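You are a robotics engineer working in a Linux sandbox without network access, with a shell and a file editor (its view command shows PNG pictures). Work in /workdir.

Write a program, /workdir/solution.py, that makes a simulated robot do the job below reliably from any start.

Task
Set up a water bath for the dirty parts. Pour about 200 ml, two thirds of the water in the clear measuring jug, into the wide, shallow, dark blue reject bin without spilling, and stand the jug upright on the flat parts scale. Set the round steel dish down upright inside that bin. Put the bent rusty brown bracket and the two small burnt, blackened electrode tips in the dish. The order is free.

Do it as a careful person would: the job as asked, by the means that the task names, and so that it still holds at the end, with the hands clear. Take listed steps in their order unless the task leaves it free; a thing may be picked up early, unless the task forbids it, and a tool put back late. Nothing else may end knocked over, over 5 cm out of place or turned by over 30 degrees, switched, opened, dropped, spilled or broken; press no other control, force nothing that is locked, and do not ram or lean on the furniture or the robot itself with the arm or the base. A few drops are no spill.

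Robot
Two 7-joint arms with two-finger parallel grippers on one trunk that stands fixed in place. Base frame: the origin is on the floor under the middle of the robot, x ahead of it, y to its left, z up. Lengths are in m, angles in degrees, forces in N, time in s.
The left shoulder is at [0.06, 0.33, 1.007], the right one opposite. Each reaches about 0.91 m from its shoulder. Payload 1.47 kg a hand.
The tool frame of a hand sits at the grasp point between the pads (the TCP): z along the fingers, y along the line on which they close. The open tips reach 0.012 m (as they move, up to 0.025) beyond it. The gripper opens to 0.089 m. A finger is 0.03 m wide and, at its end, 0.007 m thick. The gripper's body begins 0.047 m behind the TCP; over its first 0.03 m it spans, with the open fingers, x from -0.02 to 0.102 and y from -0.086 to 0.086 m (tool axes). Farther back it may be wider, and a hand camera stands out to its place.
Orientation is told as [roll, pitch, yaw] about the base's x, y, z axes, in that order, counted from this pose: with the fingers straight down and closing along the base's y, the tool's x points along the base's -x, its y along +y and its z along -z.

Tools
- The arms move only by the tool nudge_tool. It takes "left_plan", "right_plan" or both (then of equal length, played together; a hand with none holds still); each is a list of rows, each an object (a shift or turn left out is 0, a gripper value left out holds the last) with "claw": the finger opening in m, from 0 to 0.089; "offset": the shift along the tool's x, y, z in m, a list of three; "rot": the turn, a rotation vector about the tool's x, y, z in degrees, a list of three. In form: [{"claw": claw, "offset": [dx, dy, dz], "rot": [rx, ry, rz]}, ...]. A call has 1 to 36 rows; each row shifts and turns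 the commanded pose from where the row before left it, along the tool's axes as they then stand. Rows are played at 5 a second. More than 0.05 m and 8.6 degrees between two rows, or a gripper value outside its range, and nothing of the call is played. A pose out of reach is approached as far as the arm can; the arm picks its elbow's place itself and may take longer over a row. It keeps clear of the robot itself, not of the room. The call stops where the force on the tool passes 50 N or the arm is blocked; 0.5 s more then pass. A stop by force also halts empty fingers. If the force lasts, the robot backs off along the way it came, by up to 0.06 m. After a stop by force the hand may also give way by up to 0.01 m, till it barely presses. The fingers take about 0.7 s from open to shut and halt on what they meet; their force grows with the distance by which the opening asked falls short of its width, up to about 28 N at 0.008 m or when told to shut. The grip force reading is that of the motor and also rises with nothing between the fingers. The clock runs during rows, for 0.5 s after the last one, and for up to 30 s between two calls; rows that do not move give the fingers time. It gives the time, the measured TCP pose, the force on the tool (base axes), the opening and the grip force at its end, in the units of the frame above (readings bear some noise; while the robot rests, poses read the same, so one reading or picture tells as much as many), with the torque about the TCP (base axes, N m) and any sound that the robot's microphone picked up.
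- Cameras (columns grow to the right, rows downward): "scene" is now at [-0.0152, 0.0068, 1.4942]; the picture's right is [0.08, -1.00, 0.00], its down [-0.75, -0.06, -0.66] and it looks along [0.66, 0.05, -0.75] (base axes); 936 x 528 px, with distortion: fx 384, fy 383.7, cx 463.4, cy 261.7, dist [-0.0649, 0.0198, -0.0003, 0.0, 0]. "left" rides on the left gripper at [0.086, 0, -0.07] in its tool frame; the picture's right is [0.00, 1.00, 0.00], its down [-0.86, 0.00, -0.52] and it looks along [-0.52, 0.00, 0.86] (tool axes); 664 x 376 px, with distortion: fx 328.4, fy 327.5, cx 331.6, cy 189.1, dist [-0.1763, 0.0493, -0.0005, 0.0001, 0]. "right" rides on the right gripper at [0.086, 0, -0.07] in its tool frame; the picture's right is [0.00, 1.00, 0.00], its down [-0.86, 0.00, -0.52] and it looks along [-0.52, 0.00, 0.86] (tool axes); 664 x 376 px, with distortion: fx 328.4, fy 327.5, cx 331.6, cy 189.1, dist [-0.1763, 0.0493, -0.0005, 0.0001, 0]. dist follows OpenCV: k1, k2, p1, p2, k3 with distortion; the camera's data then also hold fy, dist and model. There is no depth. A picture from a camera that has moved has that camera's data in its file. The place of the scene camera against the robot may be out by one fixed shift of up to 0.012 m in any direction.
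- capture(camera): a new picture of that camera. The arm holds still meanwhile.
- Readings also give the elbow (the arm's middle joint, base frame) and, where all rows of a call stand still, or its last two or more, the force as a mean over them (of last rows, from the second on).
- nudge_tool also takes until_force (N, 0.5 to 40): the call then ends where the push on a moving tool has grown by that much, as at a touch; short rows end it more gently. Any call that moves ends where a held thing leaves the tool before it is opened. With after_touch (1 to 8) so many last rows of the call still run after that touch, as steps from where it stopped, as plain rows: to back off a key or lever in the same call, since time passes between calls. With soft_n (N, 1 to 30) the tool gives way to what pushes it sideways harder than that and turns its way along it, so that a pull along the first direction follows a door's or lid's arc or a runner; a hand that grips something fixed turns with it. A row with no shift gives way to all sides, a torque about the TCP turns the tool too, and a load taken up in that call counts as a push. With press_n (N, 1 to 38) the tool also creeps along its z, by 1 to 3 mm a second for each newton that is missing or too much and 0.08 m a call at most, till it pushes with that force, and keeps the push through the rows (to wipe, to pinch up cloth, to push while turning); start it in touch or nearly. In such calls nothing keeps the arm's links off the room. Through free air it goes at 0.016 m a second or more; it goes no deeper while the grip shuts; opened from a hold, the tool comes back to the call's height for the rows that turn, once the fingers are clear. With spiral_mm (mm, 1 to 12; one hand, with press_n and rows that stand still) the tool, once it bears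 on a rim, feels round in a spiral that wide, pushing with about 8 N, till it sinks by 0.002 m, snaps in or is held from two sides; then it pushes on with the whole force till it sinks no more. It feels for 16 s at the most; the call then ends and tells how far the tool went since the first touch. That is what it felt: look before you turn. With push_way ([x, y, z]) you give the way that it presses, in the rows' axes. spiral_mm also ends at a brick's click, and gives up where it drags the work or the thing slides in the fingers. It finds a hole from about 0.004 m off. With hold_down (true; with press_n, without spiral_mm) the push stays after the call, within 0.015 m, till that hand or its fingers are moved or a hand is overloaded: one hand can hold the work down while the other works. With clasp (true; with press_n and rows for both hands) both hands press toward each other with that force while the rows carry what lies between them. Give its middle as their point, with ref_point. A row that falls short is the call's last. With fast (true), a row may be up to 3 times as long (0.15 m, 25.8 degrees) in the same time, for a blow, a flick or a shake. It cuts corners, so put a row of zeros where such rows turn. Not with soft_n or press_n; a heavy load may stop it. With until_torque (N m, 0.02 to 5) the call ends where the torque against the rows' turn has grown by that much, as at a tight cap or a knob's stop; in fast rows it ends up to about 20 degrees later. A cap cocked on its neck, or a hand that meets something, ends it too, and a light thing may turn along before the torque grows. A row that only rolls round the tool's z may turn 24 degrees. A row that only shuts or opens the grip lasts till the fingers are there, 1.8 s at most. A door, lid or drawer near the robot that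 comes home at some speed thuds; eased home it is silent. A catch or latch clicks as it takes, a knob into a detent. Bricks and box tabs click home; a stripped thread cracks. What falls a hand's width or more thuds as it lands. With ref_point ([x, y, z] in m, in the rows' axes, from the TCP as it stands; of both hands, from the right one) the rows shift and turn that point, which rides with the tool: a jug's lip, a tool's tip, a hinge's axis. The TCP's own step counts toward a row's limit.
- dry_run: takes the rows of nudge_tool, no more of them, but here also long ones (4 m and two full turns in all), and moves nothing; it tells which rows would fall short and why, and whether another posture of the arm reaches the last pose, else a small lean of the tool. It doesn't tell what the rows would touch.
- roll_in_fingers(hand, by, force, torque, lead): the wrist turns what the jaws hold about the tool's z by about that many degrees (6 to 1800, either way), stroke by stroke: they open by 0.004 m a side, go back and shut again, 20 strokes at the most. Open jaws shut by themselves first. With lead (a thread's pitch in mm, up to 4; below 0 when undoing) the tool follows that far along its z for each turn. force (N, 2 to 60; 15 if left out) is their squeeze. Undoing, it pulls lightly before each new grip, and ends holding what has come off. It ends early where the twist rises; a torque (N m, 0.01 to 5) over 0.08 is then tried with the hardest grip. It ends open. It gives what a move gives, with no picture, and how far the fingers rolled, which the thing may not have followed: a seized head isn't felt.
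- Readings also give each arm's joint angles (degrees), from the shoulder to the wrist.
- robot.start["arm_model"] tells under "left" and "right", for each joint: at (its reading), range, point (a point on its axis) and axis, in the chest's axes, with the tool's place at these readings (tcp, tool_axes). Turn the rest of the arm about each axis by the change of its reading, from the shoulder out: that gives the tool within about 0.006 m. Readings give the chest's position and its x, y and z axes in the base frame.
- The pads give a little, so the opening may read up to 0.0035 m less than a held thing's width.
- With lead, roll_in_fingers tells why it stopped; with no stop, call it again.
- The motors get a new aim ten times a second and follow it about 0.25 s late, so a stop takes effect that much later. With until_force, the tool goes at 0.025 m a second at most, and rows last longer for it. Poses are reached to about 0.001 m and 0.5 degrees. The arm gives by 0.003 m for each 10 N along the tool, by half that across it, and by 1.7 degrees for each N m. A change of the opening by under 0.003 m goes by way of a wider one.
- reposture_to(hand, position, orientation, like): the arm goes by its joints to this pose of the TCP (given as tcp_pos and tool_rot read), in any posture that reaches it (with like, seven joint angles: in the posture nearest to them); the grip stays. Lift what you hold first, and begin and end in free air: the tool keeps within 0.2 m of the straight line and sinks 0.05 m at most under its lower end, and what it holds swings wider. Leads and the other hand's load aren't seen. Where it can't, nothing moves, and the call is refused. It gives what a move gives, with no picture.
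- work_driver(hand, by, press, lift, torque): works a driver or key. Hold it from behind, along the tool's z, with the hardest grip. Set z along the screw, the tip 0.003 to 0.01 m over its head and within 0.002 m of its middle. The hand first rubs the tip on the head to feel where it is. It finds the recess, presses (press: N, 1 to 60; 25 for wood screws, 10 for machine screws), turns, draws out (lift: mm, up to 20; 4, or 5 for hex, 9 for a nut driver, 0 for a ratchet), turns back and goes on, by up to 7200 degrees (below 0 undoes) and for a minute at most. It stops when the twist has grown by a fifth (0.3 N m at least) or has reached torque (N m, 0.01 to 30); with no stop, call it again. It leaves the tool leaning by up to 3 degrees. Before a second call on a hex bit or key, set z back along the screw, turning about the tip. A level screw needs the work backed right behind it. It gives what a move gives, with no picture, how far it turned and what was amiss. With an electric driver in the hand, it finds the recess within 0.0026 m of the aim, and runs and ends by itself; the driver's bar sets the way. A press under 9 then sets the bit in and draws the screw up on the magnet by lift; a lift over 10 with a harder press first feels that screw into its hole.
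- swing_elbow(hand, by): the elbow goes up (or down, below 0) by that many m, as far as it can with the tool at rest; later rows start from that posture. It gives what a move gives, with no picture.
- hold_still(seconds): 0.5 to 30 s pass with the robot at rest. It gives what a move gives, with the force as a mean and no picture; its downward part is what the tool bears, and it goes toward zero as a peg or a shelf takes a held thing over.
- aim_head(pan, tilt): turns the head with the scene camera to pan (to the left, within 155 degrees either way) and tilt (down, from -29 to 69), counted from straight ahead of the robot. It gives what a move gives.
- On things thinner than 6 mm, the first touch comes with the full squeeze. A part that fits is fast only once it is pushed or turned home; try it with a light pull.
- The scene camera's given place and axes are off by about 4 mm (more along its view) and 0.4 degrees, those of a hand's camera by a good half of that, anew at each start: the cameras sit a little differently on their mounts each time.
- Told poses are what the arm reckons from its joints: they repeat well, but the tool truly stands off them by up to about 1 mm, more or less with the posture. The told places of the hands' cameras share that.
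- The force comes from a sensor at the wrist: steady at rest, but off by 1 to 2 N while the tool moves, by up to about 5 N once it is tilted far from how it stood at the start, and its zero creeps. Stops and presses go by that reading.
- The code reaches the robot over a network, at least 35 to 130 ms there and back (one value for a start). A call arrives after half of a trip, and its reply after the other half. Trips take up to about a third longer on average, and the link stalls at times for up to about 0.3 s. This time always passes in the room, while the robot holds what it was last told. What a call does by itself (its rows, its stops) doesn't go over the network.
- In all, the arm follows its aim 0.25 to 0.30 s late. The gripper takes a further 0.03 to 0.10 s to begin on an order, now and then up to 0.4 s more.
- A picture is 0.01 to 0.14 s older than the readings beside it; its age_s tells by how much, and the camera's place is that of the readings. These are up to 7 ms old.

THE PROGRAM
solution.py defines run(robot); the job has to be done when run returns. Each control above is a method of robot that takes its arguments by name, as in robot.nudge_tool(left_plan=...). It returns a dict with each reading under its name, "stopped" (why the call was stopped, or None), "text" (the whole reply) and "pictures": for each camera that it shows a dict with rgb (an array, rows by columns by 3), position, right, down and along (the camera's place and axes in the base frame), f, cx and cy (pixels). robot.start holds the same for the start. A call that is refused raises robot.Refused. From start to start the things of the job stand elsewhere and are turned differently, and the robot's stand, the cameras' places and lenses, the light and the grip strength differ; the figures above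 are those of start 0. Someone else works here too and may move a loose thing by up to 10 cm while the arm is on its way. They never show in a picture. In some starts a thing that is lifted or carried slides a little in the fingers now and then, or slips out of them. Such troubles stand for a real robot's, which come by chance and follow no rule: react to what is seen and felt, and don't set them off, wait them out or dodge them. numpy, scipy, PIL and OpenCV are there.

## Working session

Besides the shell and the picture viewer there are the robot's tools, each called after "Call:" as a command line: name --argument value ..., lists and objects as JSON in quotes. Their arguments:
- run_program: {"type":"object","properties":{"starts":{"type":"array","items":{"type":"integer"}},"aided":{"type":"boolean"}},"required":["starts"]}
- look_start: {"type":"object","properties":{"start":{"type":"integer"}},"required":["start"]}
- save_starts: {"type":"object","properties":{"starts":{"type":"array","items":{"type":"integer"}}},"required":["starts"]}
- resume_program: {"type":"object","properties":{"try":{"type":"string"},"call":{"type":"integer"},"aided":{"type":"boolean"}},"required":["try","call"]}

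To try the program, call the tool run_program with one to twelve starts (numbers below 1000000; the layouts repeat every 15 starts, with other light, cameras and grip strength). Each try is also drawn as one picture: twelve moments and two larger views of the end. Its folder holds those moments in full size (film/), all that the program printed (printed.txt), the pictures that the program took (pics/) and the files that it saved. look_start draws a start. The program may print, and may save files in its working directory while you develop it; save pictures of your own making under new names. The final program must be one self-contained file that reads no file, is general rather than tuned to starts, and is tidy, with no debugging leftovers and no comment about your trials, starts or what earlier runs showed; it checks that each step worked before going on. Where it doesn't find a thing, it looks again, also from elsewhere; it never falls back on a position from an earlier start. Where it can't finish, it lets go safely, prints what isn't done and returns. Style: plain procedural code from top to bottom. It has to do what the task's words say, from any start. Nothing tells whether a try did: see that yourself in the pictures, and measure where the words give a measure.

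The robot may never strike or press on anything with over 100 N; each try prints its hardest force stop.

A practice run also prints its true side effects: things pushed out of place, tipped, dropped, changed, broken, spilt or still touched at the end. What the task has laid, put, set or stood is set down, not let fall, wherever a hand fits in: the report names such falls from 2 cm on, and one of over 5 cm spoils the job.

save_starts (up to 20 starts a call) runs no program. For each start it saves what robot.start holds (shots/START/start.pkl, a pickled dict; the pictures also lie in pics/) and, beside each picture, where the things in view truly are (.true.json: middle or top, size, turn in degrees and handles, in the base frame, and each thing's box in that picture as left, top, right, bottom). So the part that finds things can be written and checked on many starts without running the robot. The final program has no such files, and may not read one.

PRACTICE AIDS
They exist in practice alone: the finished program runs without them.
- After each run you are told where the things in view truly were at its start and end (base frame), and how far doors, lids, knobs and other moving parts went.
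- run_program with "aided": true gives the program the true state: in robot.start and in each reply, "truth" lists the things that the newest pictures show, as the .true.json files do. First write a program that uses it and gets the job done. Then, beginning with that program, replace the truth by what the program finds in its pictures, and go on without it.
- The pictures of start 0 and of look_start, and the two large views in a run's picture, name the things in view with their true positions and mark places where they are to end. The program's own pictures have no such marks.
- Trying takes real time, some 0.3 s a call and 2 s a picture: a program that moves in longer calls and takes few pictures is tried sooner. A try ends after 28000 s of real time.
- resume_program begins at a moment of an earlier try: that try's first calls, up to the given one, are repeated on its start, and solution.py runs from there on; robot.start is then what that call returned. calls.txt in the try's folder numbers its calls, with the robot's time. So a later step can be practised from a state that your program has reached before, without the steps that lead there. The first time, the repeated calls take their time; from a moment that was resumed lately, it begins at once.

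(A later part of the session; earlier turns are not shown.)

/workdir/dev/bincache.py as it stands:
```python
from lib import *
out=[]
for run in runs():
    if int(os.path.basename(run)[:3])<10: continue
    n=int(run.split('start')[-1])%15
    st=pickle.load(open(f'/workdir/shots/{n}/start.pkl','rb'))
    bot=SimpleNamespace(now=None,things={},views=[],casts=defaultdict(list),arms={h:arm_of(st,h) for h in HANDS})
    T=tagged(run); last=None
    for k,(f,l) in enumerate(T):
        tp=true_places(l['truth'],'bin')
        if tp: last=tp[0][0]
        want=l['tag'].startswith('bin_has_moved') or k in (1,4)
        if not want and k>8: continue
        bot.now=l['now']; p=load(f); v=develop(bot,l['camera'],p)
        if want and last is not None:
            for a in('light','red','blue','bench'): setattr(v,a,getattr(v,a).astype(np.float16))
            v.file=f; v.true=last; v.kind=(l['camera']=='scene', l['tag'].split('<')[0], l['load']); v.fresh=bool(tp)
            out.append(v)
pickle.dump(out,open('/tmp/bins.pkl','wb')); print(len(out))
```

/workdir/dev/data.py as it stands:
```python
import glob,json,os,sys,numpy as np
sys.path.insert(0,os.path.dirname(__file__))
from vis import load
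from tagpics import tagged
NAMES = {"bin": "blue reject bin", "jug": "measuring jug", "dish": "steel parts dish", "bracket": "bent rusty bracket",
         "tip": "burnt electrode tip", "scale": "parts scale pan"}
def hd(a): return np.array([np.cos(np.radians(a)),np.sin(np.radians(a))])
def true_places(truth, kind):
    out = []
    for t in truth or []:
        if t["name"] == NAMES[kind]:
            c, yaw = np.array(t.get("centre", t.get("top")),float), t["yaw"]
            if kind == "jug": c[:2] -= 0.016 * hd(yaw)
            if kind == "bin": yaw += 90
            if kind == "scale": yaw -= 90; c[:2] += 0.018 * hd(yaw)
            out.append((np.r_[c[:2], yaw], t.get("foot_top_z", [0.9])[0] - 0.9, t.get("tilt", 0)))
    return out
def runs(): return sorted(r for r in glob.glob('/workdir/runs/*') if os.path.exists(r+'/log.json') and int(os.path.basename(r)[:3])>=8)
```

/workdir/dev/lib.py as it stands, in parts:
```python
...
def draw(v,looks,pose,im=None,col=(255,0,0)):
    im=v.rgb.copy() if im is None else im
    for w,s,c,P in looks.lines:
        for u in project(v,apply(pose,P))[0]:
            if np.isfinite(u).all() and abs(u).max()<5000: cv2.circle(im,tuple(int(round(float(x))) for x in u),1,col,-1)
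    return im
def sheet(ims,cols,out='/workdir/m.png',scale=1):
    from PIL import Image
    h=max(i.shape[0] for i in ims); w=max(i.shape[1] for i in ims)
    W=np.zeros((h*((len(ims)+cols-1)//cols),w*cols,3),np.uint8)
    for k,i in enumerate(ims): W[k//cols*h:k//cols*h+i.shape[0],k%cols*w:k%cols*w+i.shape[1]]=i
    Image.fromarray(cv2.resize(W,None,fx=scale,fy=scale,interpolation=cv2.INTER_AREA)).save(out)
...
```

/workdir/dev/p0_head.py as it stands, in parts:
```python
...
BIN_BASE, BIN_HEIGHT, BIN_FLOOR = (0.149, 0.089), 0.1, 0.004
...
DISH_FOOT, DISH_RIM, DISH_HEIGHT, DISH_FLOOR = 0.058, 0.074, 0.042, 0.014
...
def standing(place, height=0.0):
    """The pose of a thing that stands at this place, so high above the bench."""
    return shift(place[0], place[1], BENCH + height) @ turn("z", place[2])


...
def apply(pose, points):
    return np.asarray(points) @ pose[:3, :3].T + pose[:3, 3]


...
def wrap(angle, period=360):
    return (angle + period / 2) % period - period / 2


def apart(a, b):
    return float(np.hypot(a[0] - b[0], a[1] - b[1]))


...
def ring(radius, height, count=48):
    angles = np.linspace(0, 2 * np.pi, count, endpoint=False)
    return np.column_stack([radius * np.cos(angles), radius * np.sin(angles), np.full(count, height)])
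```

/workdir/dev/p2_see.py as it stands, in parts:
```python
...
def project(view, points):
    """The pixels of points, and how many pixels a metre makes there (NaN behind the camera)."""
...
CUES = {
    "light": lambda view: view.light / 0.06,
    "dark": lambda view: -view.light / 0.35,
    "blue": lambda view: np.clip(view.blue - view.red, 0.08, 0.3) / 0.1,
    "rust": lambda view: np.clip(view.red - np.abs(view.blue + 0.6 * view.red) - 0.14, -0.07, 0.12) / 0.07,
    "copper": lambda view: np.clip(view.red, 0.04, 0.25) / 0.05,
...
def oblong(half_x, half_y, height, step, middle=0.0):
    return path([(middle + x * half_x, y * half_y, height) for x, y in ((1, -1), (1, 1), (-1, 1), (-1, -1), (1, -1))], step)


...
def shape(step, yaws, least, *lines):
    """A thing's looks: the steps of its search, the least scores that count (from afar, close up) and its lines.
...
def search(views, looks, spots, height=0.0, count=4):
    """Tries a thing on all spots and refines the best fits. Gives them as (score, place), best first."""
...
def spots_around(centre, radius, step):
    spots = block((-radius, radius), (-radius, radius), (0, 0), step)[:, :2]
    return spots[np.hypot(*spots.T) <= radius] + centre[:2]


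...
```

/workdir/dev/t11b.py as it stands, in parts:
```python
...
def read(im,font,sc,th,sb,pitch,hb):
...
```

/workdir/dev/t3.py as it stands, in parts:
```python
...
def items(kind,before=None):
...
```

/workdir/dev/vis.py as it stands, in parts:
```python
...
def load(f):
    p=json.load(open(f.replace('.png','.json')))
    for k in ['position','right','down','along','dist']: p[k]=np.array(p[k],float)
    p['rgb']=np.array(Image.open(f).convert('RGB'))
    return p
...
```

```bash
cd /workdir/dev; sed -i "s/l\['load'\])/l.get('load'))/" bincache.py; time python bincache.py; cat > bineval.py <<'EOF'
from lib import *
V=pickle.load(open('/tmp/bins.pkl','rb'))
def f32(v):
    w=SimpleNamespace(**v.__dict__)
    for a in('light','red','blue','bench'): setattr(w,a,getattr(v,a).astype(np.float32))
    return w
rim=(2, "step", "blue", oblong(0.176, 0.116, 0.094, 0.02))
e1=(1, "edge", "light", oblong(0.162, 0.102, BIN_HEIGHT, 0.025))
e2=(1, "edge", "light", oblong(*BIN_BASE, BIN_FLOOR, 0.025))
foot=lambda w:(w,"step","blue",oblong(0.151,0.091,0.0,0.02))
CUES['bluefill']=lambda view:(np.clip(view.blue - view.red, -0.0, 0.4)-0.2)/0.1
fill=lambda w:(w,"fill","bluefill",oblong(0.165,0.105,0.095,0.025))
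fill2=lambda w:(w,"fill","bluefill",oblong(0.14,0.08,0.005,0.025))
M={'old':[rim,e1,e2],'foot1':[rim,e1,e2,foot(1)],'foot2':[rim,e1,e2,foot(2)],'foot2fill':[rim,e1,e2,foot(2),fill(1),fill2(1)],
   'foot2fill2':[rim,e1,e2,foot(2),fill2(1)]}
if __name__=='__main__':
  for name in sys.argv[1:]:
    looks=shape(0.024, range(0, 180, 12), (0.42, 0.45),*M[name]); R=defaultdict(list)
    for v in V:
        w=f32(v)
        fits=search([w],looks,spots_around(v.true,0.13,looks.step),0,6)
        good=[(s,p) for s,p in fits if apart(p,v.true)<0.02 and abs(wrap(p[2]-v.true[2],180))<6]
        bad=[s for s,p in fits if apart(p,v.true)>0.03 or abs(wrap(p[2]-v.true[2],180))>10]
        g=good[0][0] if good else 0
        R[v.kind[:2]+(v.kind[2] if v.kind[1]=='bin_has_moved' else None,)].append((g,g-max(bad+[0]),apart(good[0][1],v.true) if good else 0.099,v.file))
    print(name)
    for k,r in R.items():
        a=np.array([x[:3] for x in r])
        print('  ',k,len(r),'score',np.percentile(a[:,0],[0,10,50]).round(2),'margin',np.sort(a[:,1])[:6].round(2),'err',np.percentile(a[:,2],[50,90,100]).round(3))
EOF
time python bineval.py old foot1 foot2 foot2fill foot2fill2
```

```text
107
old
   (True, 'survey', None) 6 score [0.66 0.66 0.73] margin [0.19 0.21 0.22 0.23 0.26 0.3 ] err [0.009 0.015 0.018]
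   (False, 'view', None) 6 score [0.6  0.65 0.79] margin [0.21 0.22 0.24 0.28 0.29 0.39] err [0.004 0.004 0.005]
   (True, 'look_around', None) 18 score [0.   0.65 0.69] margin [-0.34  0.22  0.22  0.24  0.25  0.25] err [0.009 0.018 0.099]
   (False, 'view_from', None) 18 score [0.   0.66 0.83] margin [-0.1   0.18  0.24  0.25  0.28  0.29] err [0.002 0.005 0.099]
   (True, 'bin_has_moved', 'jug') 23 score [0.   0.08 0.63] margin [-0.51 -0.43 -0.28 -0.    0.02  0.02] err [0.008 0.083 0.099]
   (True, 'bin_has_moved', 'dish') 18 score [0.   0.34 0.55] margin [-0.44 -0.36  0.05  0.08  0.09  0.09] err [0.008 0.042 0.099]
   (False, 'bin_has_moved', 'dish') 18 score [0.34 0.41 0.46] margin [0.02 0.03 0.04 0.04 0.04 0.05] err [0.003 0.007 0.014]
foot1
   (True, 'survey', None) 6 score [0.54 0.56 0.63] margin [0.18 0.18 0.18 0.25 0.28 0.3 ] err [0.008 0.013 0.016]
   (False, 'view', None) 6 score [0.47 0.5  0.61] margin [0.15 0.16 0.19 0.19 0.19 0.27] err [0.003 0.004 0.005]
   (True, 'look_around', None) 18 score [0.51 0.56 0.59] margin [0.2  0.21 0.23 0.24 0.24 0.25] err [0.009 0.017 0.018]
   (False, 'view_from', None) 18 score [0.   0.51 0.63] margin [-0.07  0.14  0.15  0.16  0.18  0.18] err [0.002 0.005 0.099]
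   (True, 'bin_has_moved', 'jug') 23 score [0.4  0.41 0.53] margin [0.01 0.01 0.02 0.03 0.09 0.14] err [0.007 0.015 0.019]
   (True, 'bin_has_moved', 'dish') 18 score [0.   0.   0.42] margin [-0.33 -0.32 -0.3  -0.29  0.05  0.06] err [0.014 0.099 0.099]
   (False, 'bin_has_moved', 'dish') 18 score [0.   0.   0.28] margin [-0.27 -0.21 -0.13  0.02  0.03  0.03] err [0.004 0.099 0.099]
foot2
   (True, 'survey', None) 6 score [0.47 0.49 0.56] margin [0.15 0.19 0.19 0.24 0.25 0.3 ] err [0.008 0.012 0.014]
   (False, 'view', None) 6 score [0.   0.19 0.45] margin [-0.27  0.11  0.12  0.13  0.17  0.2 ] err [0.004 0.052 0.099]
   (True, 'look_around', None) 18 score [0.46 0.48 0.53] margin [0.15 0.19 0.19 0.21 0.22 0.23] err [0.009 0.016 0.019]
   (False, 'view_from', None) 18 score [0.   0.27 0.5 ] margin [-0.29 -0.06  0.09  0.09  0.1   0.11] err [0.002 0.034 0.099]
   (True, 'bin_has_moved', 'jug') 23 score [0.   0.4  0.47] margin [-0.31  0.02  0.02  0.04  0.04  0.11] err [0.008 0.018 0.099]
   (True, 'bin_has_moved', 'dish') 18 score [0.  0.  0.3] margin [-0.3  -0.28 -0.26 -0.25 -0.14  0.04] err [0.016 0.099 0.099]
   (False, 'bin_has_moved', 'dish') 18 score [0. 0. 0.] margin [-0.27 -0.25 -0.25 -0.24 -0.23 -0.22] err [0.099 0.099 0.099]
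foot2fill
   (True, 'survey', None) 6 score [0.52 0.56 0.61] margin [0.17 0.18 0.21 0.22 0.25 0.32] err [0.008 0.012 0.014]
   (False, 'view', None) 6 score [0.42 0.43 0.46] margin [0.03 0.09 0.09 0.11 0.13 0.22] err [0.005 0.01  0.011]
   (True, 'look_around', None) 18 score [0.51 0.54 0.61] margin [0.2  0.21 0.22 0.23 0.23 0.24] err [0.009 0.016 0.019]
   (False, 'view_from', None) 18 score [0.   0.41 0.5 ] margin [-0.01  0.03  0.05  0.05  0.07  0.08] err [0.002 0.011 0.099]
   (True, 'bin_has_moved', 'jug') 23 score [0.43 0.46 0.52] margin [0.04 0.08 0.1  0.11 0.12 0.13] err [0.008 0.017 0.019]
   (True, 'bin_has_moved', 'dish') 18 score [0.   0.   0.36] margin [-0.26 -0.23 -0.21 -0.19  0.06  0.07] err [0.013 0.099 0.099]
   (False, 'bin_has_moved', 'dish') 18 score [0. 0. 0.] margin [-0.26 -0.25 -0.25 -0.25 -0.25 -0.24] err [0.099 0.099 0.099]
foot2fill2
   (True, 'survey', None) 6 score [0.48 0.51 0.56] margin [0.14 0.15 0.17 0.2  0.2  0.26] err [0.008 0.012 0.014]
   (False, 'view', None) 6 score [0.   0.19 0.4 ] margin [-0.3   0.04  0.07  0.08  0.11  0.11] err [0.006 0.057 0.099]
   (True, 'look_around', None) 18 score [0.45 0.5  0.56] margin [0.12 0.14 0.16 0.17 0.18 0.19] err [0.009 0.017 0.019]
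   (False, 'view_from', None) 18 score [0.   0.25 0.46] margin [-0.28 -0.01  0.03  0.05  0.06  0.06] err [0.002 0.04  0.099]
   (True, 'bin_has_moved', 'jug') 23 score [0.39 0.43 0.5 ] margin [0.07 0.07 0.12 0.13 0.13 0.14] err [0.008 0.017 0.019]
   (True, 'bin_has_moved', 'dish') 18 score [0.   0.   0.31] margin [-0.3  -0.27 -0.25 -0.24 -0.23 -0.23] err [0.013 0.099 0.099]
   (False, 'bin_has_moved', 'dish') 18 score [0. 0. 0.] margin [-0.31 -0.28 -0.28 -0.28 -0.27 -0.27] err [0.099 0.099 0.099]
real	0m20.724s
user	0m18.887s
sys	0m1.568s

real	1m25.917s
user	1m25.135s
sys	0m0.870s
```

```bash
cd /workdir/dev; cat > binshow.py <<'EOF'
from bineval import *
from PIL import Image
name=sys.argv[1]; sel=sys.argv[2]; scene=sys.argv[3]=='1'
looks=shape(0.024, range(0, 180, 12), (0.42, 0.45),*M[name]); R=[]
for v in V:
    if v.kind[2]!=sel or v.kind[0]!=scene or v.kind[1]!='bin_has_moved': continue
    w=f32(v)
    fits=search([w],looks,spots_around(v.true,0.13,looks.step),0,6)
    good=[(s,p) for s,p in fits if apart(p,v.true)<0.02 and abs(wrap(p[2]-v.true[2],180))<6]
    bad=[(s,p) for s,p in fits if apart(p,v.true)>0.03 or abs(wrap(p[2]-v.true[2],180))>10]
    g=good[0][0] if good else 0
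    R.append((g-bad[0][0],w,bad[0][1],fits))
R.sort(key=lambda r:r[0]); ims=[]
for m,w,b,fits in R[:6]:
    print(w.file,round(m,2),w.fresh,[(round(s,2),(p-w.true).round(3)) for s,p in fits[:3]])
    w.rgb=np.array(Image.open(w.file).convert('RGB')); im=w.rgb.copy(); im[w.hidden]=im[w.hidden]//2+np.uint8([0,60,0])
    im=draw(w,looks,standing(w.true),im,(0,255,0)); im=draw(w,looks,standing(b),im,(255,0,0))
    if scene:
        c=project(w,apply(standing(w.true),[0,0,0.05]))[0].astype(int); im=cv2.resize(im[max(0,c[1]-100):c[1]+100,max(0,c[0]-150):c[0]+150],None,fx=2,fy=2)
    ims.append(im)
sheet(ims,3 if scene else 2)
EOF
python binshow.py old dish 1
```

```text
/workdir/runs/013_start35/pics/199_scene.png -0.44 True [(np.float64(0.57), array([-0.021,  0.01 ,  3.   ])), (np.float64(0.44), array([0.037, 0.007, 0.375])), (np.float64(0.29), array([-0.083,  0.076, 95.25 ]))]
/workdir/runs/012_start31/pics/179_scene.png -0.36 True [(np.float64(0.36), array([ 0.014,  0.054, -0.75 ])), (np.float64(0.31), array([-0.027, -0.033,  2.25 ])), (np.float64(0.28), array([-0.058, -0.104,  0.   ]))]
/workdir/runs/013_start32/pics/220_scene.png 0.05 True [(np.float64(0.6), array([  -0.003,    0.007, -180.125])), (np.float64(0.55), array([  -0.055,   -0.012, -179.   ])), (np.float64(0.48), array([   0.075,    0.037, -179.375]))]
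/workdir/runs/013_start30/pics/191_scene.png 0.08 True [(np.float64(0.57), array([ 0.001,  0.011, -0.25 ])), (np.float64(0.49), array([ 0.066,  0.011, -1.   ])), (np.float64(0.4), array([-0.109,  0.01 , -0.25 ]))]
/workdir/runs/011_start23/pics/181_scene.png 0.09 True [(np.float64(0.49), array([  -0.001,   -0.003, -183.   ])), (np.float64(0.41), array([   0.067,   -0.006, -181.875])), (np.float64(0.32), array([  -0.109,   -0.003, -180.   ]))]
/workdir/runs/013_start36/pics/253_scene.png 0.09 True [(np.float64(0.48), array([-0.014, -0.01 ,  0.625])), (np.float64(0.39), array([ 0.079, -0.013,  0.625])), (np.float64(0.31), array([-0.075, -0.006,  0.25 ]))]
```

View /workdir/m.png

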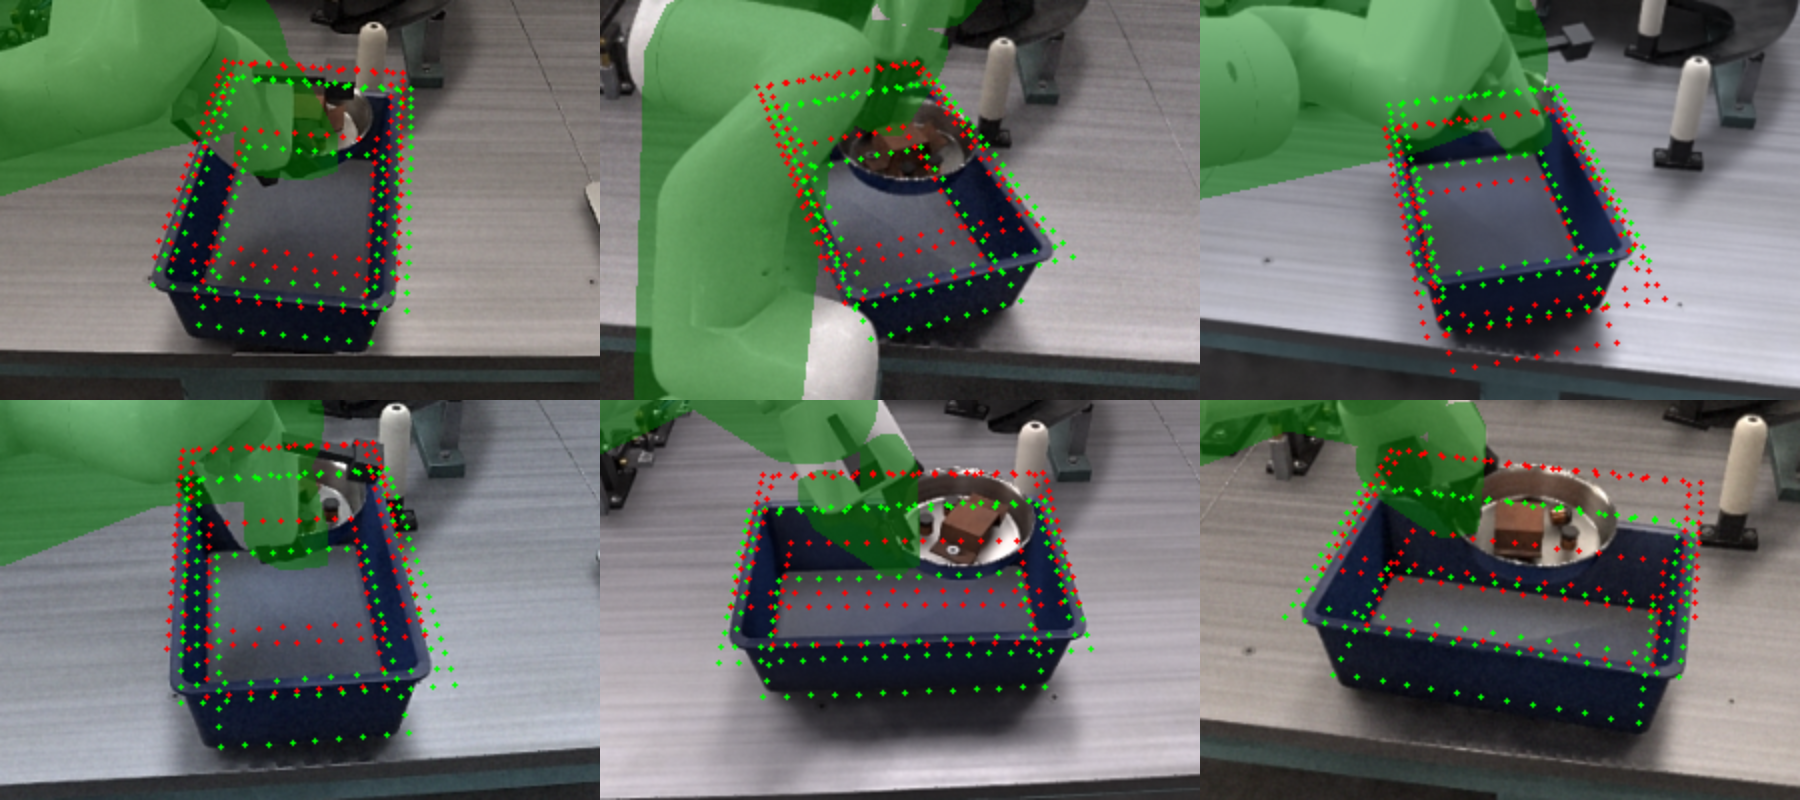

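```bash
cd /workdir/dev; python - <<'EOF'
import re
s=open('bincache.py').read()
s=s.replace("            out.append(v)","""            v.dishmask=np.zeros(v.hidden.shape,np.uint8)
            d=true_places(l['truth'],'dish')
            if l.get('load')=='dish' and d:
                P=apply(standing(d[0][0],d[0][1]),np.vstack([ring(DISH_RIM+0.008,DISH_HEIGHT+0.005),ring(DISH_FOOT+0.008,0)]))
                px=project(v,P)[0]; px=np.clip(px[np.isfinite(px[:,0])],-9000,9000).astype(np.int32)
                cv2.fillConvexPoly(v.dishmask,cv2.convexHull(px),1)
            out.append(v)""")
open('bincache.py','w').write(s)
s=open('bineval.py').read()
s=s.replace("    return w\n","    if os.environ.get('MASK'): w.hidden=v.hidden|(v.dishmask>0)\n    return w\n")
s=s.replace("if __name__","""CUES['bf']=lambda view:(np.clip(view.blue - view.red, 0.05, 0.25)-0.15)/0.05
wall=lambda w,z:(w,'fill','bf',oblong(0.15+0.13*z,0.09+0.13*z,z,0.025))
M['w1']=[rim,e1,e2,wall(1,0.02)]
M['w2']=[rim,e1,e2,wall(1,0.02),wall(1,0.085)]
M['w3']=[rim,e1,e2,wall(2,0.02)]
M['w4']=[rim,e1,e2,wall(1,0.02),foot(1)]
M['w5']=[rim,e1,e2,wall(1,0.012)]
if __name__""")
open('bineval.py','w').write(s)
EOF
python bincache.py; (MASK=1 python bineval.py old w1 w2 > /tmp/a.txt &  MASK=1 python bineval.py w3 w4 w5 > /tmp/b.txt; wait); cat /tmp/a.txt /tmp/b.txt
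```

```text
107
old
   (True, 'survey', None) 6 score [0.66 0.66 0.73] margin [0.19 0.21 0.22 0.23 0.26 0.3 ] err [0.009 0.015 0.018]
   (False, 'view', None) 6 score [0.6  0.65 0.79] margin [0.21 0.22 0.24 0.28 0.29 0.39] err [0.004 0.004 0.005]
   (True, 'look_around', None) 18 score [0.   0.65 0.69] margin [-0.34  0.22  0.22  0.24  0.25  0.25] err [0.009 0.018 0.099]
   (False, 'view_from', None) 18 score [0.   0.66 0.83] margin [-0.1   0.18  0.24  0.25  0.28  0.29] err [0.002 0.005 0.099]
   (True, 'bin_has_moved', 'jug') 23 score [0.   0.08 0.63] margin [-0.51 -0.43 -0.28 -0.    0.02  0.02] err [0.008 0.083 0.099]
   (True, 'bin_has_moved', 'dish') 18 score [0.   0.   0.55] margin [-0.47 -0.38 -0.33  0.05  0.05  0.06] err [0.01  0.099 0.099]
   (False, 'bin_has_moved', 'dish') 18 score [0.41 0.47 0.52] margin [0.03 0.05 0.06 0.06 0.06 0.07] err [0.003 0.005 0.007]
w1
   (True, 'survey', None) 6 score [0.72 0.72 0.78] margin [0.17 0.18 0.19 0.2  0.21 0.27] err [0.009 0.015 0.018]
   (False, 'view', None) 6 score [0.68 0.71 0.83] margin [0.19 0.23 0.24 0.28 0.28 0.31] err [0.004 0.004 0.005]
   (True, 'look_around', None) 18 score [0.   0.7  0.75] margin [-0.42  0.16  0.19  0.2   0.2   0.2 ] err [0.01  0.017 0.099]
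   (False, 'view_from', None) 18 score [0.   0.72 0.86] margin [-0.04  0.17  0.2   0.24  0.25  0.25] err [0.002 0.005 0.099]
   (True, 'bin_has_moved', 'jug') 23 score [0.   0.49 0.69] margin [-0.44  0.01  0.01  0.03  0.03  0.11] err [0.008 0.018 0.099]
   (True, 'bin_has_moved', 'dish') 18 score [0.38 0.57 0.63] margin [0.01 0.05 0.05 0.08 0.08 0.09] err [0.008 0.018 0.019]
   (False, 'bin_has_moved', 'dish') 18 score [0.   0.48 0.53] margin [-0.49  0.05  0.05  0.06  0.06  0.06] err [0.003 0.006 0.099]
w2
   (True, 'survey', None) 6 score [0.76 0.76 0.81] margin [0.18 0.2  0.22 0.22 0.25 0.35] err [0.009 0.015 0.018]
   (False, 'view', None) 6 score [0.72 0.74 0.84] margin [0.2  0.2  0.23 0.23 0.26 0.33] err [0.004 0.004 0.005]
   (True, 'look_around', None) 18 score [0.   0.75 0.78] margin [-0.43  0.17  0.17  0.22  0.25  0.25] err [0.01  0.017 0.099]
   (False, 'view_from', None) 18 score [0.   0.75 0.87] margin [-0.03  0.19  0.2   0.22  0.24  0.25] err [0.002 0.005 0.099]
   (True, 'bin_has_moved', 'jug') 23 score [0.   0.51 0.71] margin [-0.42  0.04  0.05  0.12  0.12  0.12] err [0.008 0.018 0.099]
   (True, 'bin_has_moved', 'dish') 18 score [0.41 0.6  0.66] margin [0.03 0.08 0.1  0.11 0.13 0.13] err [0.008 0.016 0.019]
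   (False, 'bin_has_moved', 'dish') 18 score [0.45 0.49 0.53] margin [0.04 0.04 0.04 0.05 0.05 0.06] err [0.003 0.006 0.009]
w3
   (True, 'survey', None) 6 score [0.76 0.76 0.81] margin [0.14 0.15 0.15 0.17 0.18 0.22] err [0.009 0.015 0.018]
   (False, 'view', None) 6 score [0.73 0.75 0.85] margin [0.16 0.2  0.23 0.23 0.26 0.27] err [0.004 0.004 0.005]
   (True, 'look_around', None) 18 score [0.   0.73 0.78] margin [-0.51  0.14  0.16  0.16  0.16  0.16] err [0.01  0.017 0.099]
   (False, 'view_from', None) 18 score [0.   0.76 0.88] margin [-0.03  0.15  0.16  0.19  0.2   0.21] err [0.002 0.005 0.099]
   (True, 'bin_has_moved', 'jug') 23 score [0.   0.53 0.73] margin [-0.53  0.02  0.02  0.04  0.08  0.11] err [0.008 0.018 0.099]
   (True, 'bin_has_moved', 'dish') 18 score [0.   0.61 0.67] margin [-0.42  0.04  0.05  0.07  0.08  0.1 ] err [0.008 0.017 0.099]
   (False, 'bin_has_moved', 'dish') 18 score [0.   0.5  0.55] margin [-0.5   0.04  0.05  0.05  0.06  0.06] err [0.003 0.007 0.099]
w4
   (True, 'survey', None) 6 score [0.61 0.63 0.68] margin [0.18 0.18 0.18 0.19 0.21 0.26] err [0.008 0.013 0.016]
   (False, 'view', None) 6 score [0.56 0.58 0.67] margin [0.15 0.16 0.17 0.17 0.22 0.23] err [0.003 0.004 0.005]
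   (True, 'look_around', None) 18 score [0.58 0.62 0.66] margin [0.16 0.18 0.2  0.2  0.2  0.2 ] err [0.008 0.017 0.019]
   (False, 'view_from', None) 18 score [0.   0.59 0.69] margin [-0.03  0.13  0.16  0.16  0.18  0.18] err [0.002 0.004 0.099]
   (True, 'bin_has_moved', 'jug') 23 score [0.45 0.5  0.6 ] margin [0.02 0.03 0.03 0.04 0.1  0.14] err [0.007 0.016 0.019]
   (True, 'bin_has_moved', 'dish') 18 score [0.32 0.47 0.51] margin [0.02 0.08 0.11 0.11 0.11 0.12] err [0.008 0.016 0.019]
   (False, 'bin_has_moved', 'dish') 18 score [0.   0.   0.37] margin [-0.33 -0.28 -0.28 -0.19  0.01  0.02] err [0.005 0.099 0.099]
w5
   (True, 'survey', None) 6 score [0.72 0.72 0.78] margin [0.17 0.18 0.19 0.2  0.21 0.27] err [0.009 0.015 0.018]
   (False, 'view', None) 6 score [0.68 0.71 0.83] margin [0.19 0.21 0.24 0.24 0.28 0.31] err [0.004 0.004 0.005]
   (True, 'look_around', None) 18 score [0.65 0.69 0.74] margin [0.16 0.18 0.19 0.2  0.2  0.2 ] err [0.01  0.017 0.019]
   (False, 'view_from', None) 18 score [0.   0.72 0.86] margin [-0.02  0.17  0.24  0.25  0.25  0.27] err [0.002 0.005 0.099]
   (True, 'bin_has_moved', 'jug') 23 score [0.   0.5  0.69] margin [-0.44 -0.   -0.    0.02  0.03  0.11] err [0.008 0.018 0.099]
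   (True, 'bin_has_moved', 'dish') 18 score [0.38 0.57 0.63] margin [-0.    0.05  0.06  0.08  0.08  0.09] err [0.008 0.017 0.019]
   (False, 'bin_has_moved', 'dish') 18 score [0.   0.48 0.53] margin [-0.49  0.05  0.05  0.05  0.06  0.06] err [0.003 0.006 0.099]
```

```bash
cd /workdir/dev; sed -i 's/apart(p,v.true)<0.02 /apart(p,v.true)<0.028 /' bineval.py binshow.py; MASK=1 python bineval.py old w2; MASK=1 python binshow.py w2 jug 1
```

```text
old
   (True, 'survey', None) 6 score [0.66 0.66 0.73] margin [0.19 0.21 0.22 0.23 0.26 0.3 ] err [0.009 0.015 0.018]
   (False, 'view', None) 6 score [0.6  0.65 0.79] margin [0.21 0.22 0.24 0.28 0.29 0.39] err [0.004 0.004 0.005]
   (True, 'look_around', None) 18 score [0.59 0.65 0.69] margin [0.22 0.22 0.24 0.25 0.25 0.25] err [0.009 0.018 0.02 ]
   (False, 'view_from', None) 18 score [0.   0.66 0.83] margin [-0.1   0.18  0.24  0.25  0.28  0.29] err [0.002 0.005 0.099]
   (True, 'bin_has_moved', 'jug') 23 score [0.   0.45 0.63] margin [-0.43 -0.    0.02  0.02  0.02  0.11] err [0.008 0.02  0.099]
   (True, 'bin_has_moved', 'dish') 18 score [0.   0.35 0.55] margin [-0.38 -0.33  0.05  0.05  0.06  0.08] err [0.01  0.046 0.099]
   (False, 'bin_has_moved', 'dish') 18 score [0.41 0.47 0.52] margin [0.03 0.05 0.06 0.06 0.06 0.07] err [0.003 0.005 0.007]
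w2
   (True, 'survey', None) 6 score [0.76 0.76 0.81] margin [0.18 0.2  0.22 0.22 0.25 0.35] err [0.009 0.015 0.018]
   (False, 'view', None) 6 score [0.72 0.74 0.84] margin [0.2  0.2  0.23 0.23 0.26 0.33] err [0.004 0.004 0.005]
   (True, 'look_around', None) 18 score [0.7  0.75 0.78] margin [0.17 0.17 0.22 0.25 0.25 0.25] err [0.01  0.017 0.021]
   (False, 'view_from', None) 18 score [0.   0.75 0.87] margin [-0.03  0.19  0.2   0.22  0.24  0.25] err [0.002 0.005 0.099]
   (True, 'bin_has_moved', 'jug') 23 score [0.51 0.54 0.71] margin [0.04 0.05 0.12 0.12 0.12 0.15] err [0.008 0.018 0.02 ]
   (True, 'bin_has_moved', 'dish') 18 score [0.41 0.6  0.66] margin [0.03 0.08 0.1  0.11 0.13 0.13] err [0.008 0.016 0.019]
   (False, 'bin_has_moved', 'dish') 18 score [0.45 0.49 0.53] margin [0.04 0.04 0.04 0.05 0.05 0.06] err [0.003 0.006 0.009]
/workdir/runs/013_start34/pics/058_scene.png 0.04 True [(np.float64(0.53), array([ 0.001,  0.006, -0.5  ])), (np.float64(0.5), array([  -0.064,    0.007, -179.   ])), (np.float64(0.41), array([   0.075,    0.004, -180.5  ]))]
/workdir/runs/013_start34/pics/052_scene.png 0.05 True [(np.float64(0.56), array([-0.007,  0.004, -0.875])), (np.float64(0.51), array([  -0.06 ,    0.007, -180.875])), (np.float64(0.43), array([   0.047,    0.007, -180.5  ]))]
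/workdir/runs/013_start34/pics/110_scene.png 0.12 True [(np.float64(0.67), array([   0.001,    0.006, -180.125])), (np.float64(0.55), array([   0.071,    0.006, -179.75 ])), (np.float64(0.42), array([  -0.112,    0.008, -179.75 ]))]
/workdir/runs/013_start34/pics/055_scene.png 0.12 True [(np.float64(0.51), array([  -0.007,    0.004, -181.25 ])), (np.float64(0.39), array([ 0.057,  0.003, -0.875])), (np.float64(0.36), array([  -0.112,    0.007, -178.625]))]
/workdir/runs/013_start34/pics/061_scene.png 0.12 True [(np.float64(0.51), array([  -0.007,    0.004, -181.25 ])), (np.float64(0.39), array([0.036, 0.006, 0.25 ])), (np.float64(0.35), array([  -0.11 ,    0.007, -179.   ]))]
/workdir/runs/013_start32/pics/052_scene.png 0.15 True [(np.float64(0.66), array([   0.005,    0.009, -180.125])), (np.float64(0.62), array([   0.013,    0.012, -180.125])), (np.float64(0.51), array([  -0.054,   -0.013, -179.375]))]
```

View /workdir/m.png

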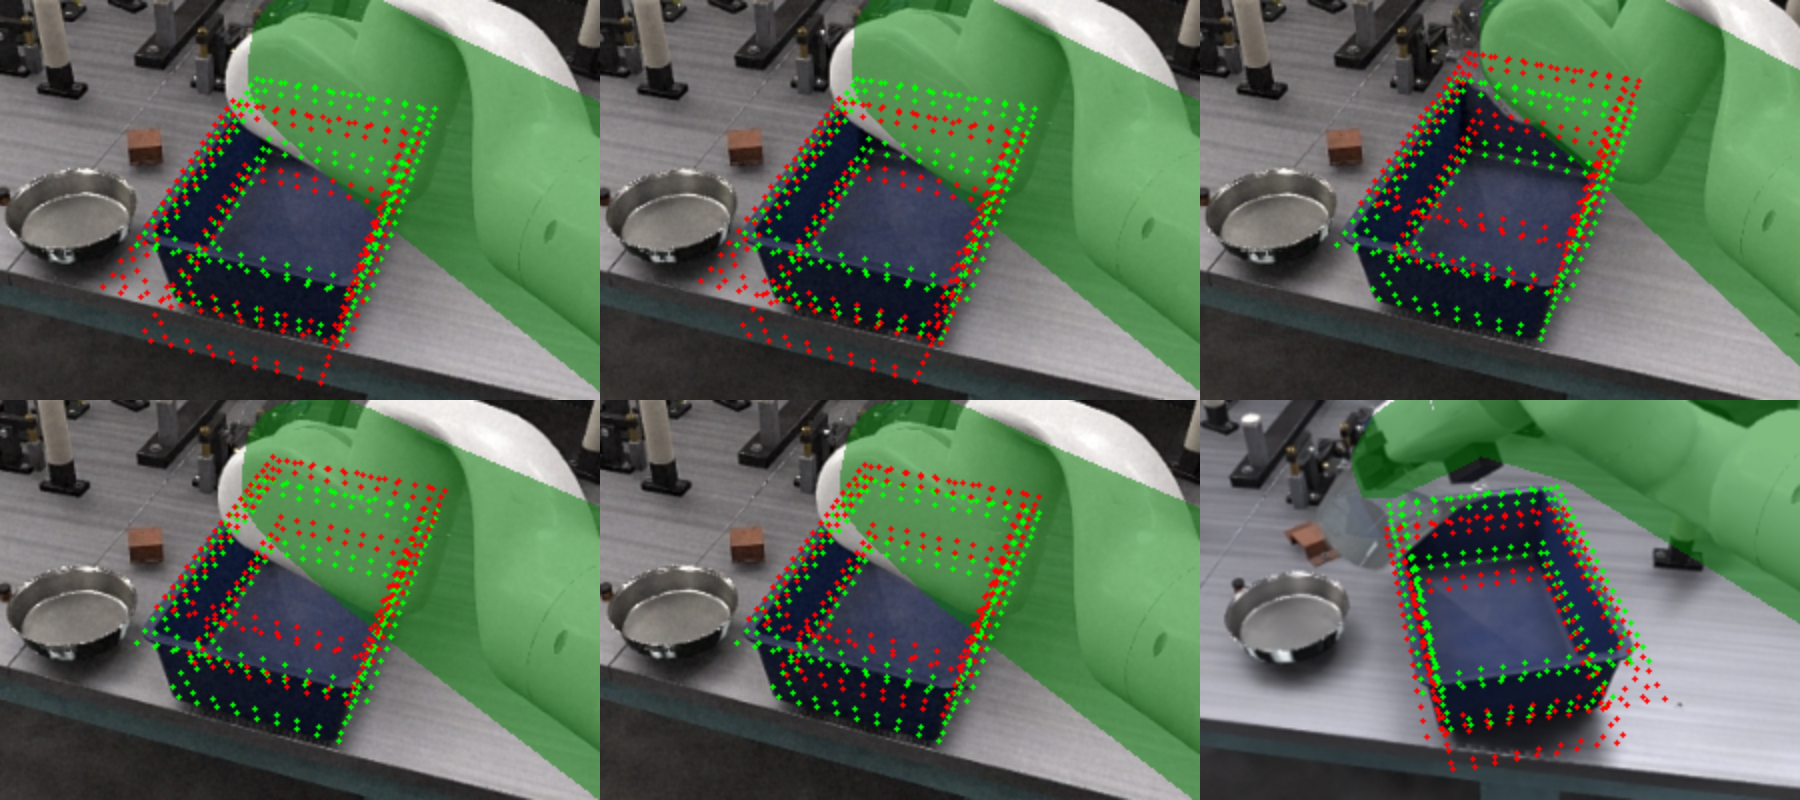

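```bash
cd /workdir/dev; python bineval.py w2; cd ..; grep -n -B9 -A3 "no hold" runs/013_start32/trace.txt runs/013_start36/trace.txt -h | cut -c1-210
```

```text
w2
   (True, 'survey', None) 6 score [0.76 0.76 0.81] margin [0.18 0.2  0.22 0.22 0.25 0.35] err [0.009 0.015 0.018]
   (False, 'view', None) 6 score [0.72 0.74 0.84] margin [0.2  0.2  0.23 0.23 0.26 0.33] err [0.004 0.004 0.005]
   (True, 'look_around', None) 18 score [0.7  0.75 0.78] margin [0.17 0.17 0.22 0.25 0.25 0.25] err [0.01  0.017 0.021]
   (False, 'view_from', None) 18 score [0.   0.75 0.87] margin [-0.03  0.19  0.2   0.22  0.24  0.25] err [0.002 0.005 0.099]
   (True, 'bin_has_moved', 'jug') 23 score [0.51 0.54 0.71] margin [0.04 0.05 0.12 0.12 0.12 0.15] err [0.008 0.018 0.02 ]
   (True, 'bin_has_moved', 'dish') 18 score [0.36 0.58 0.63] margin [0.01 0.13 0.13 0.14 0.15 0.15] err [0.008 0.017 0.019]
   (False, 'bin_has_moved', 'dish') 18 score [0.   0.33 0.35] margin [-0.26 -0.08 -0.07 -0.06 -0.06 -0.06] err [0.003 0.008 0.099]
73- 171.2 look #18 left view_from<close_in
74- 171.2    refind first tip True [0.637 0.665 0.   ] on bench err 4mm | 0.82@0 0.61@6 -1.04@74 -1.10@111 0.0s
75- 171.2    grip opening 0.046 clutter 0.00 0.3s
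76- 171.2    plan take the first tip: cost 0.05
77- 181.4    move  off [ 0. -0. -0.] tcp [0.636 0.664 0.996] z [ 0.15  0.08 -0.98] gap 0.0465 F [0.3, -0.4, 0.0] q [-28, 31, -3, 72, 2, 66, -1]
78- 181.4 look #19 left grasp<outer
79- 181.4    refind first tip True [0.64  0.666 0.   ] on bench err 1mm | 0.86@0 0.61@5 0.48@5 0.44@7 0.0s
80- 185.0    move  off [0. 0. 0.] tcp [0.639 0.666 0.931] z [ 0.14  0.09 -0.99] gap 0.0465 F [0.1, -0.4, -0.3] q [-28, 34, -3, 79, 2, 58, -1]
81- 186.2    shut 0.0
82: 188.9 !! TROUBLE Trouble('the fingers got no hold of the first tip')
83- 196.7    move  off [-0.     0.     0.001] tcp [0.561 0.349 1.097] z [ 0.66  0.02 -0.75] gap 0.0888 F [-0.7, 0.8, -0.6] q [-1, -22, -1, 136, 0, 26, -1]
84- 196.7 look #20 left view_from<close_in
85- 196.7    refind dish True [0.628 0.351 0.   ] on bench err 2mm | 0.83@0 0.49@5 0.48@6 0.31@27 0.0s
--
77- 170.3    grip opening 0.046 clutter 0.00 0.3s
78- 170.3    plan take the first tip: cost 0.05
79- 180.7    move  off [ 0.    -0.001 -0.001] tcp [0.686 0.578 0.995] z [ 0.16  0.06 -0.98] gap 0.0456 F [-0.5, 0.1, 0.2] q [-20, 33, -3, 69, 2, 68, -1]
80- 180.7 look #20 left grasp<outer
81- 180.7    refind first tip True [0.691 0.578 0.   ] on bench err 1mm | 0.86@0 0.67@4 0.60@5 0.45@8 0.0s
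82- 182.4 look #21 left grasp<outer
83- 182.4    refind first tip True [0.69  0.579 0.   ] on bench err 1mm | 0.86@0 0.67@3 0.47@9 0.46@6 0.0s
84- 186.0    move  off [ 0. -0. -0.] tcp [0.689 0.578 0.931] z [ 0.16  0.06 -0.98] gap 0.0456 F [-0.3, 0.1, 0.2] q [-21, 35, 0, 77, 0, 58, 0]
85- 187.2    shut 0.0
86: 190.0 !! TROUBLE Trouble('the fingers got no hold of the first tip')
87- 196.3    move  off [-0.  0.  0.] tcp [0.605 0.403 1.097] z [ 0.65  0.08 -0.75] gap 0.0883 F [-0.7, 0.2, 0.4] q [-8, -13, 0, 127, 1, 24, 0]
88- 196.3 look #22 left view_from<close_in
89- 196.3    refind dish True [0.671 0.409 0.   ] on bench err 2mm | 0.77@0 0.31@17 0.27@18 0.26@22 0.0s
```

```bash
cd /workdir; grep -E "look|==|DISPLAY|refind" runs/013_start27/trace.txt | cut -c1-150 | sed -n 25,140p
```

```text
 105.0    DISPLAY None
 105.0    refind jug True [ 0.684 -0.261 -0.026] on scale err 3mm yaw -0 | 0.41@0 0.08@91 0.08@87 0.07@52 0.0s
 110.1 look #12 right view_from<jug_is_served
 110.1    refind scale True [   0.661   -0.257 -359.25 ] on bench err 2mm yaw 1 | 0.60@0 0.20@113 0.15@93 0.14@44 0.1s
 110.1    DISPLAY 252
 110.1    refind jug True [ 0.683 -0.259  0.724] on scale err 3mm yaw 1 | 0.56@0 0.11@39 0.11@65 0.09@84 0.0s
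 114.9 look #13 right view_from<close_in
 114.9    refind scale True [   0.661   -0.259 -360.75 ] on bench err 1mm yaw -1 | 0.47@0 0.22@38 0.18@116 0.13@117 0.1s
 120.4 look #14 right view_from<close_in
 120.4    refind bin True [ 0.581  0.232 94.125] on bench err 2mm yaw 0 | 0.87@0 0.58@12 0.48@74 0.40@85 0.1s
 125.2 look #15 right view_from<close_in
 125.2    refind jug True [ 0.685 -0.261 -0.776] on scale err 4mm yaw -1 | 0.41@0 0.12@84 0.10@84 0.06@77 0.0s
 131.3 look #16 right view_from<find_handle
 131.3    refind jug True [ 0.684 -0.259 -0.776] on scale err 3mm yaw -1 | 0.64@0 0.14@34 0.09@39 0.09@25 0.0s
 131.3    refind jug True [ 0.684 -0.259 -0.776] on scale err 3mm yaw -1 | 0.50@0 0.50@0 0.50@0 0.50@0 0.1s
 139.5 look #17 right view_from<find_handle
 139.5    refind jug True [ 0.685 -0.262 -0.776] on scale err 4mm yaw -1 | 0.63@0 0.15@17 0.15@37 0.12@30 0.0s
 139.5    refind jug True [ 0.684 -0.26  -0.776] on scale err 3mm yaw -1 | 0.51@0 0.51@0 0.51@0 0.51@0 0.1s
 145.2 look #18 right grasp<outer
 145.2    refind jug True [ 0.684 -0.26   0.   ] on scale err 3mm yaw 0 | 0.70@0 0.70@0 0.70@0 0.70@0 0.0s
 155.5 look #19 right stand_jug<serve_jug
 155.5    refind scale True [   0.663   -0.26  -360.   ] on bench err 4mm yaw 0 | 0.48@0 0.33@47 0.30@78 0.20@98 0.1s
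 167.3 look #20 right view_from<jug_is_served
 167.3    refind scale True [   0.661   -0.258 -540.   ] on bench err 1mm yaw -180 | 0.40@0 0.23@35 0.19@15 0.14@118 0.1s
 167.3    DISPLAY None
 167.3    refind jug True [  0.646  -0.263 179.926] on scale err 2mm yaw -176 | 0.51@0 0.12@65 0.11@15 0.09@92 0.0s
 172.4 look #21 right view_from<jug_is_served
 172.4    refind scale True [   0.661   -0.258 -720.   ] on bench err 2mm yaw 0 | 0.57@0 0.18@36 0.15@129 0.14@136 0.1s
 172.4    DISPLAY 252
 172.4    refind jug True [ 0.646 -0.261 -0.074] on scale err 2mm yaw 4 | 0.52@0 0.12@12 0.08@71 0.07@53 0.0s
 172.4 == serve_jug () True
 182.4 look #22 left view_from<close_in
 182.4    refind dish True [0.632 0.522 0.   ] on bench err 2mm | 0.77@0 0.30@9 0.29@30 0.28@20 0.0s
 188.6 look #23 left view_from<close_in
 188.6    refind bracket True [ 0.836  0.328 85.   ] on bench err 1mm yaw 0 | 0.77@0 0.54@16 0.50@13 0.26@18 0.1s
 198.5 look #24 left grasp<outer
 198.5    refind bracket True [ 0.833  0.326 85.   ] on bench err 3mm yaw 0 | 0.75@0 0.22@24 0.22@24 0.22@24 0.0s
 209.8 look #25 left lay_part<achieve
 209.8    refind dish True [0.63  0.521 0.   ] on bench err 0mm | 0.65@0 0.35@8 0.33@9 0.21@39 0.0s
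 224.9 look #26 left view_from<close_in
 224.9    refind dish True [0.63  0.521 0.   ] on bench err 0mm | 0.78@0 0.32@23 0.32@17 0.26@18 0.0s
 224.9    refind bracket True [ 0.619  0.521 85.   ] on dish err 2mm yaw 0 | 0.81@0 0.29@18 0.29@18 0.29@18 0.0s
 224.9 == lay_part ('bracket',) True
 229.8 look #27 left view_from<close_in
 229.8    refind dish True [0.631 0.521 0.   ] on bench err 1mm | 0.78@0 0.33@23 0.30@19 0.27@13 0.0s
 236.2 look #28 left view_from<close_in
 236.2    refind first tip True [0.513 0.54  0.   ] on bench err 2mm | 0.77@0 0.51@6 -0.22@119 -0.23@109 0.0s
 247.0 look #29 left grasp<outer
 247.0    refind first tip True [0.515 0.541 0.   ] on bench err 2mm | 0.81@0 0.51@7 0.39@5 0.24@25 0.0s
 257.0 look #30 left lay_part<achieve
 257.0    refind dish True [0.63  0.521 0.   ] on bench err 0mm | 0.59@0 0.47@5 0.26@38 0.24@23 0.0s
 271.9 look #31 left view_from<close_in
 271.9    refind dish True [0.631 0.522 0.   ] on bench err 2mm | 0.77@0 0.32@18 0.31@28 0.27@13 0.0s
 271.9    refind first tip True [  0.656   0.5   -29.901] on dish err 2mm | 0.83@0 0.67@3 0.28@10 0.16@19 0.0s
 271.9 == lay_part ('first tip',) True
 276.8 look #32 left view_from<close_in
 276.8    refind dish True [0.63 0.52 0.  ] on bench err 1mm | 0.77@0 0.32@21 0.30@12 0.27@24 0.0s
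 284.4 look #33 left view_from<close_in
 284.4    refind second tip True [0.569 0.695 0.   ] on bench err 2mm | 0.82@0 0.61@7 0.58@5 -0.33@121 0.0s
 296.1 look #34 left grasp<outer
 296.1    refind second tip True [0.572 0.697 0.   ] on bench err 2mm | 0.87@0 0.60@5 0.47@6 0.43@8 0.0s
 307.1 look #35 left lay_part<achieve
 307.1    refind dish True [0.63  0.522 0.   ] on bench err 1mm | 0.54@0 0.25@21 0.21@36 0.19@39 0.0s
 321.8 look #36 left view_from<close_in
 321.8    refind dish True [0.629 0.518 0.   ] on bench err 3mm | 0.77@0 0.58@7 0.34@22 0.30@17 0.0s
 321.8    refind second tip True [  0.659   0.536 -44.599] on dish err 2mm | 0.84@0 0.65@4 0.31@11 0.20@19 0.0s
 321.8 == lay_part ('second tip',) True
 326.0 look #37 left view_from<close_in
 326.0    refind bin True [ 0.58   0.229 94.125] on bench err 2mm yaw 0 | 0.87@0 0.54@23 0.46@66 0.41@85 0.1s
 331.7 look #38 left view_from<close_in
 331.7    refind dish True [0.63  0.518 0.   ] on bench err 3mm | 0.79@0 0.41@6 0.32@18 0.30@21 0.0s
 341.9 look #39 left grasp<outer
 341.9    refind dish True [0.632 0.522 0.   ] on bench err 2mm | 0.70@0 0.48@10 0.44@7 0.35@22 0.0s
 343.8 look #40 left grasp<outer
 343.8    refind dish True [0.634 0.521 0.   ] on bench err 4mm | 0.69@0 0.51@7 0.37@23 0.35@19 0.0s
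 356.4 look #41 scene bin_has_moved<outer
 356.4    refind bin True [ 0.577  0.219 94.5  ] on bench err 12mm yaw 0 | 0.57@0 0.37@93 0.33@98 0.28@58 0.1s
 356.4 look #42 left bin_has_moved<outer
 356.4    refind bin True [ 0.578  0.23  94.875] on bench err 2mm yaw 1 | 0.34@0 0.11@36 0.11@36 0.11@36 0.1s
 373.5 look #43 left view_from<close_in
 373.5    refind dish True [  0.583   0.206 -70.098] on bin err 3mm | 0.78@0 0.66@8 0.62@6 0.30@37 0.0s
 373.5 == place_dish () True
 383.1 look #44 right view_from<jug_is_served
 383.1    refind scale True [   0.662   -0.259 -720.   ] on bench err 2mm yaw 0 | 0.51@0 0.30@26 0.14@34 0.13@108 0.1s
 383.1    DISPLAY 252
 383.1    refind jug True [ 0.646 -0.262 -0.074] on scale err 2mm yaw 4 | 0.56@0 0.12@63 0.12@64 0.10@70 0.0s
 383.1 == serve_jug () True
 393.8 look #45 left view_from<close_in
 393.8    refind dish True [  0.583   0.205 -70.098] on bin err 3mm | 0.79@0 0.37@24 0.36@22 0.35@18 0.0s
 393.8    refind bracket True [ 0.575  0.217 16.25 ] on dish err 1mm yaw 0 | 0.78@0 0.63@4 0.59@3 0.59@3 0.0s
 393.8 == lay_part ('bracket',) True
 398.8 look #46 left view_from<close_in
 398.8    refind dish True [  0.583   0.205 -70.098] on bin err 3mm | 0.77@0 0.36@24 0.35@18 0.32@24 0.0s
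 398.8    refind first tip True [   0.568    0.175 -100.   ] on dish err 3mm | 0.78@0 0.62@4 0.61@9 0.54@26 0.0s
 398.8 == lay_part ('first tip',) True
 403.8 look #47 left view_from<close_in
 403.8    refind dish True [  0.583   0.205 -70.098] on bin err 3mm | 0.78@0 0.69@6 0.35@17 0.34@17 0.0s
 403.8    refind second tip True [   0.604    0.183 -114.698] on dish err 2mm | 0.77@0 0.63@10 0.63@4 0.14@18 0.0s
 403.8 == lay_part ('second tip',) True
 408.9 look #48 left view_from<close_in
 408.9    refind dish True [  0.584   0.205 -70.098] on bin err 4mm | 0.79@0 0.36@24 0.34@18 0.28@22 0.0s
 408.9 == place_dish () True
 414.4 == park ('left',) True
 414.4 == park ('right',) True
```

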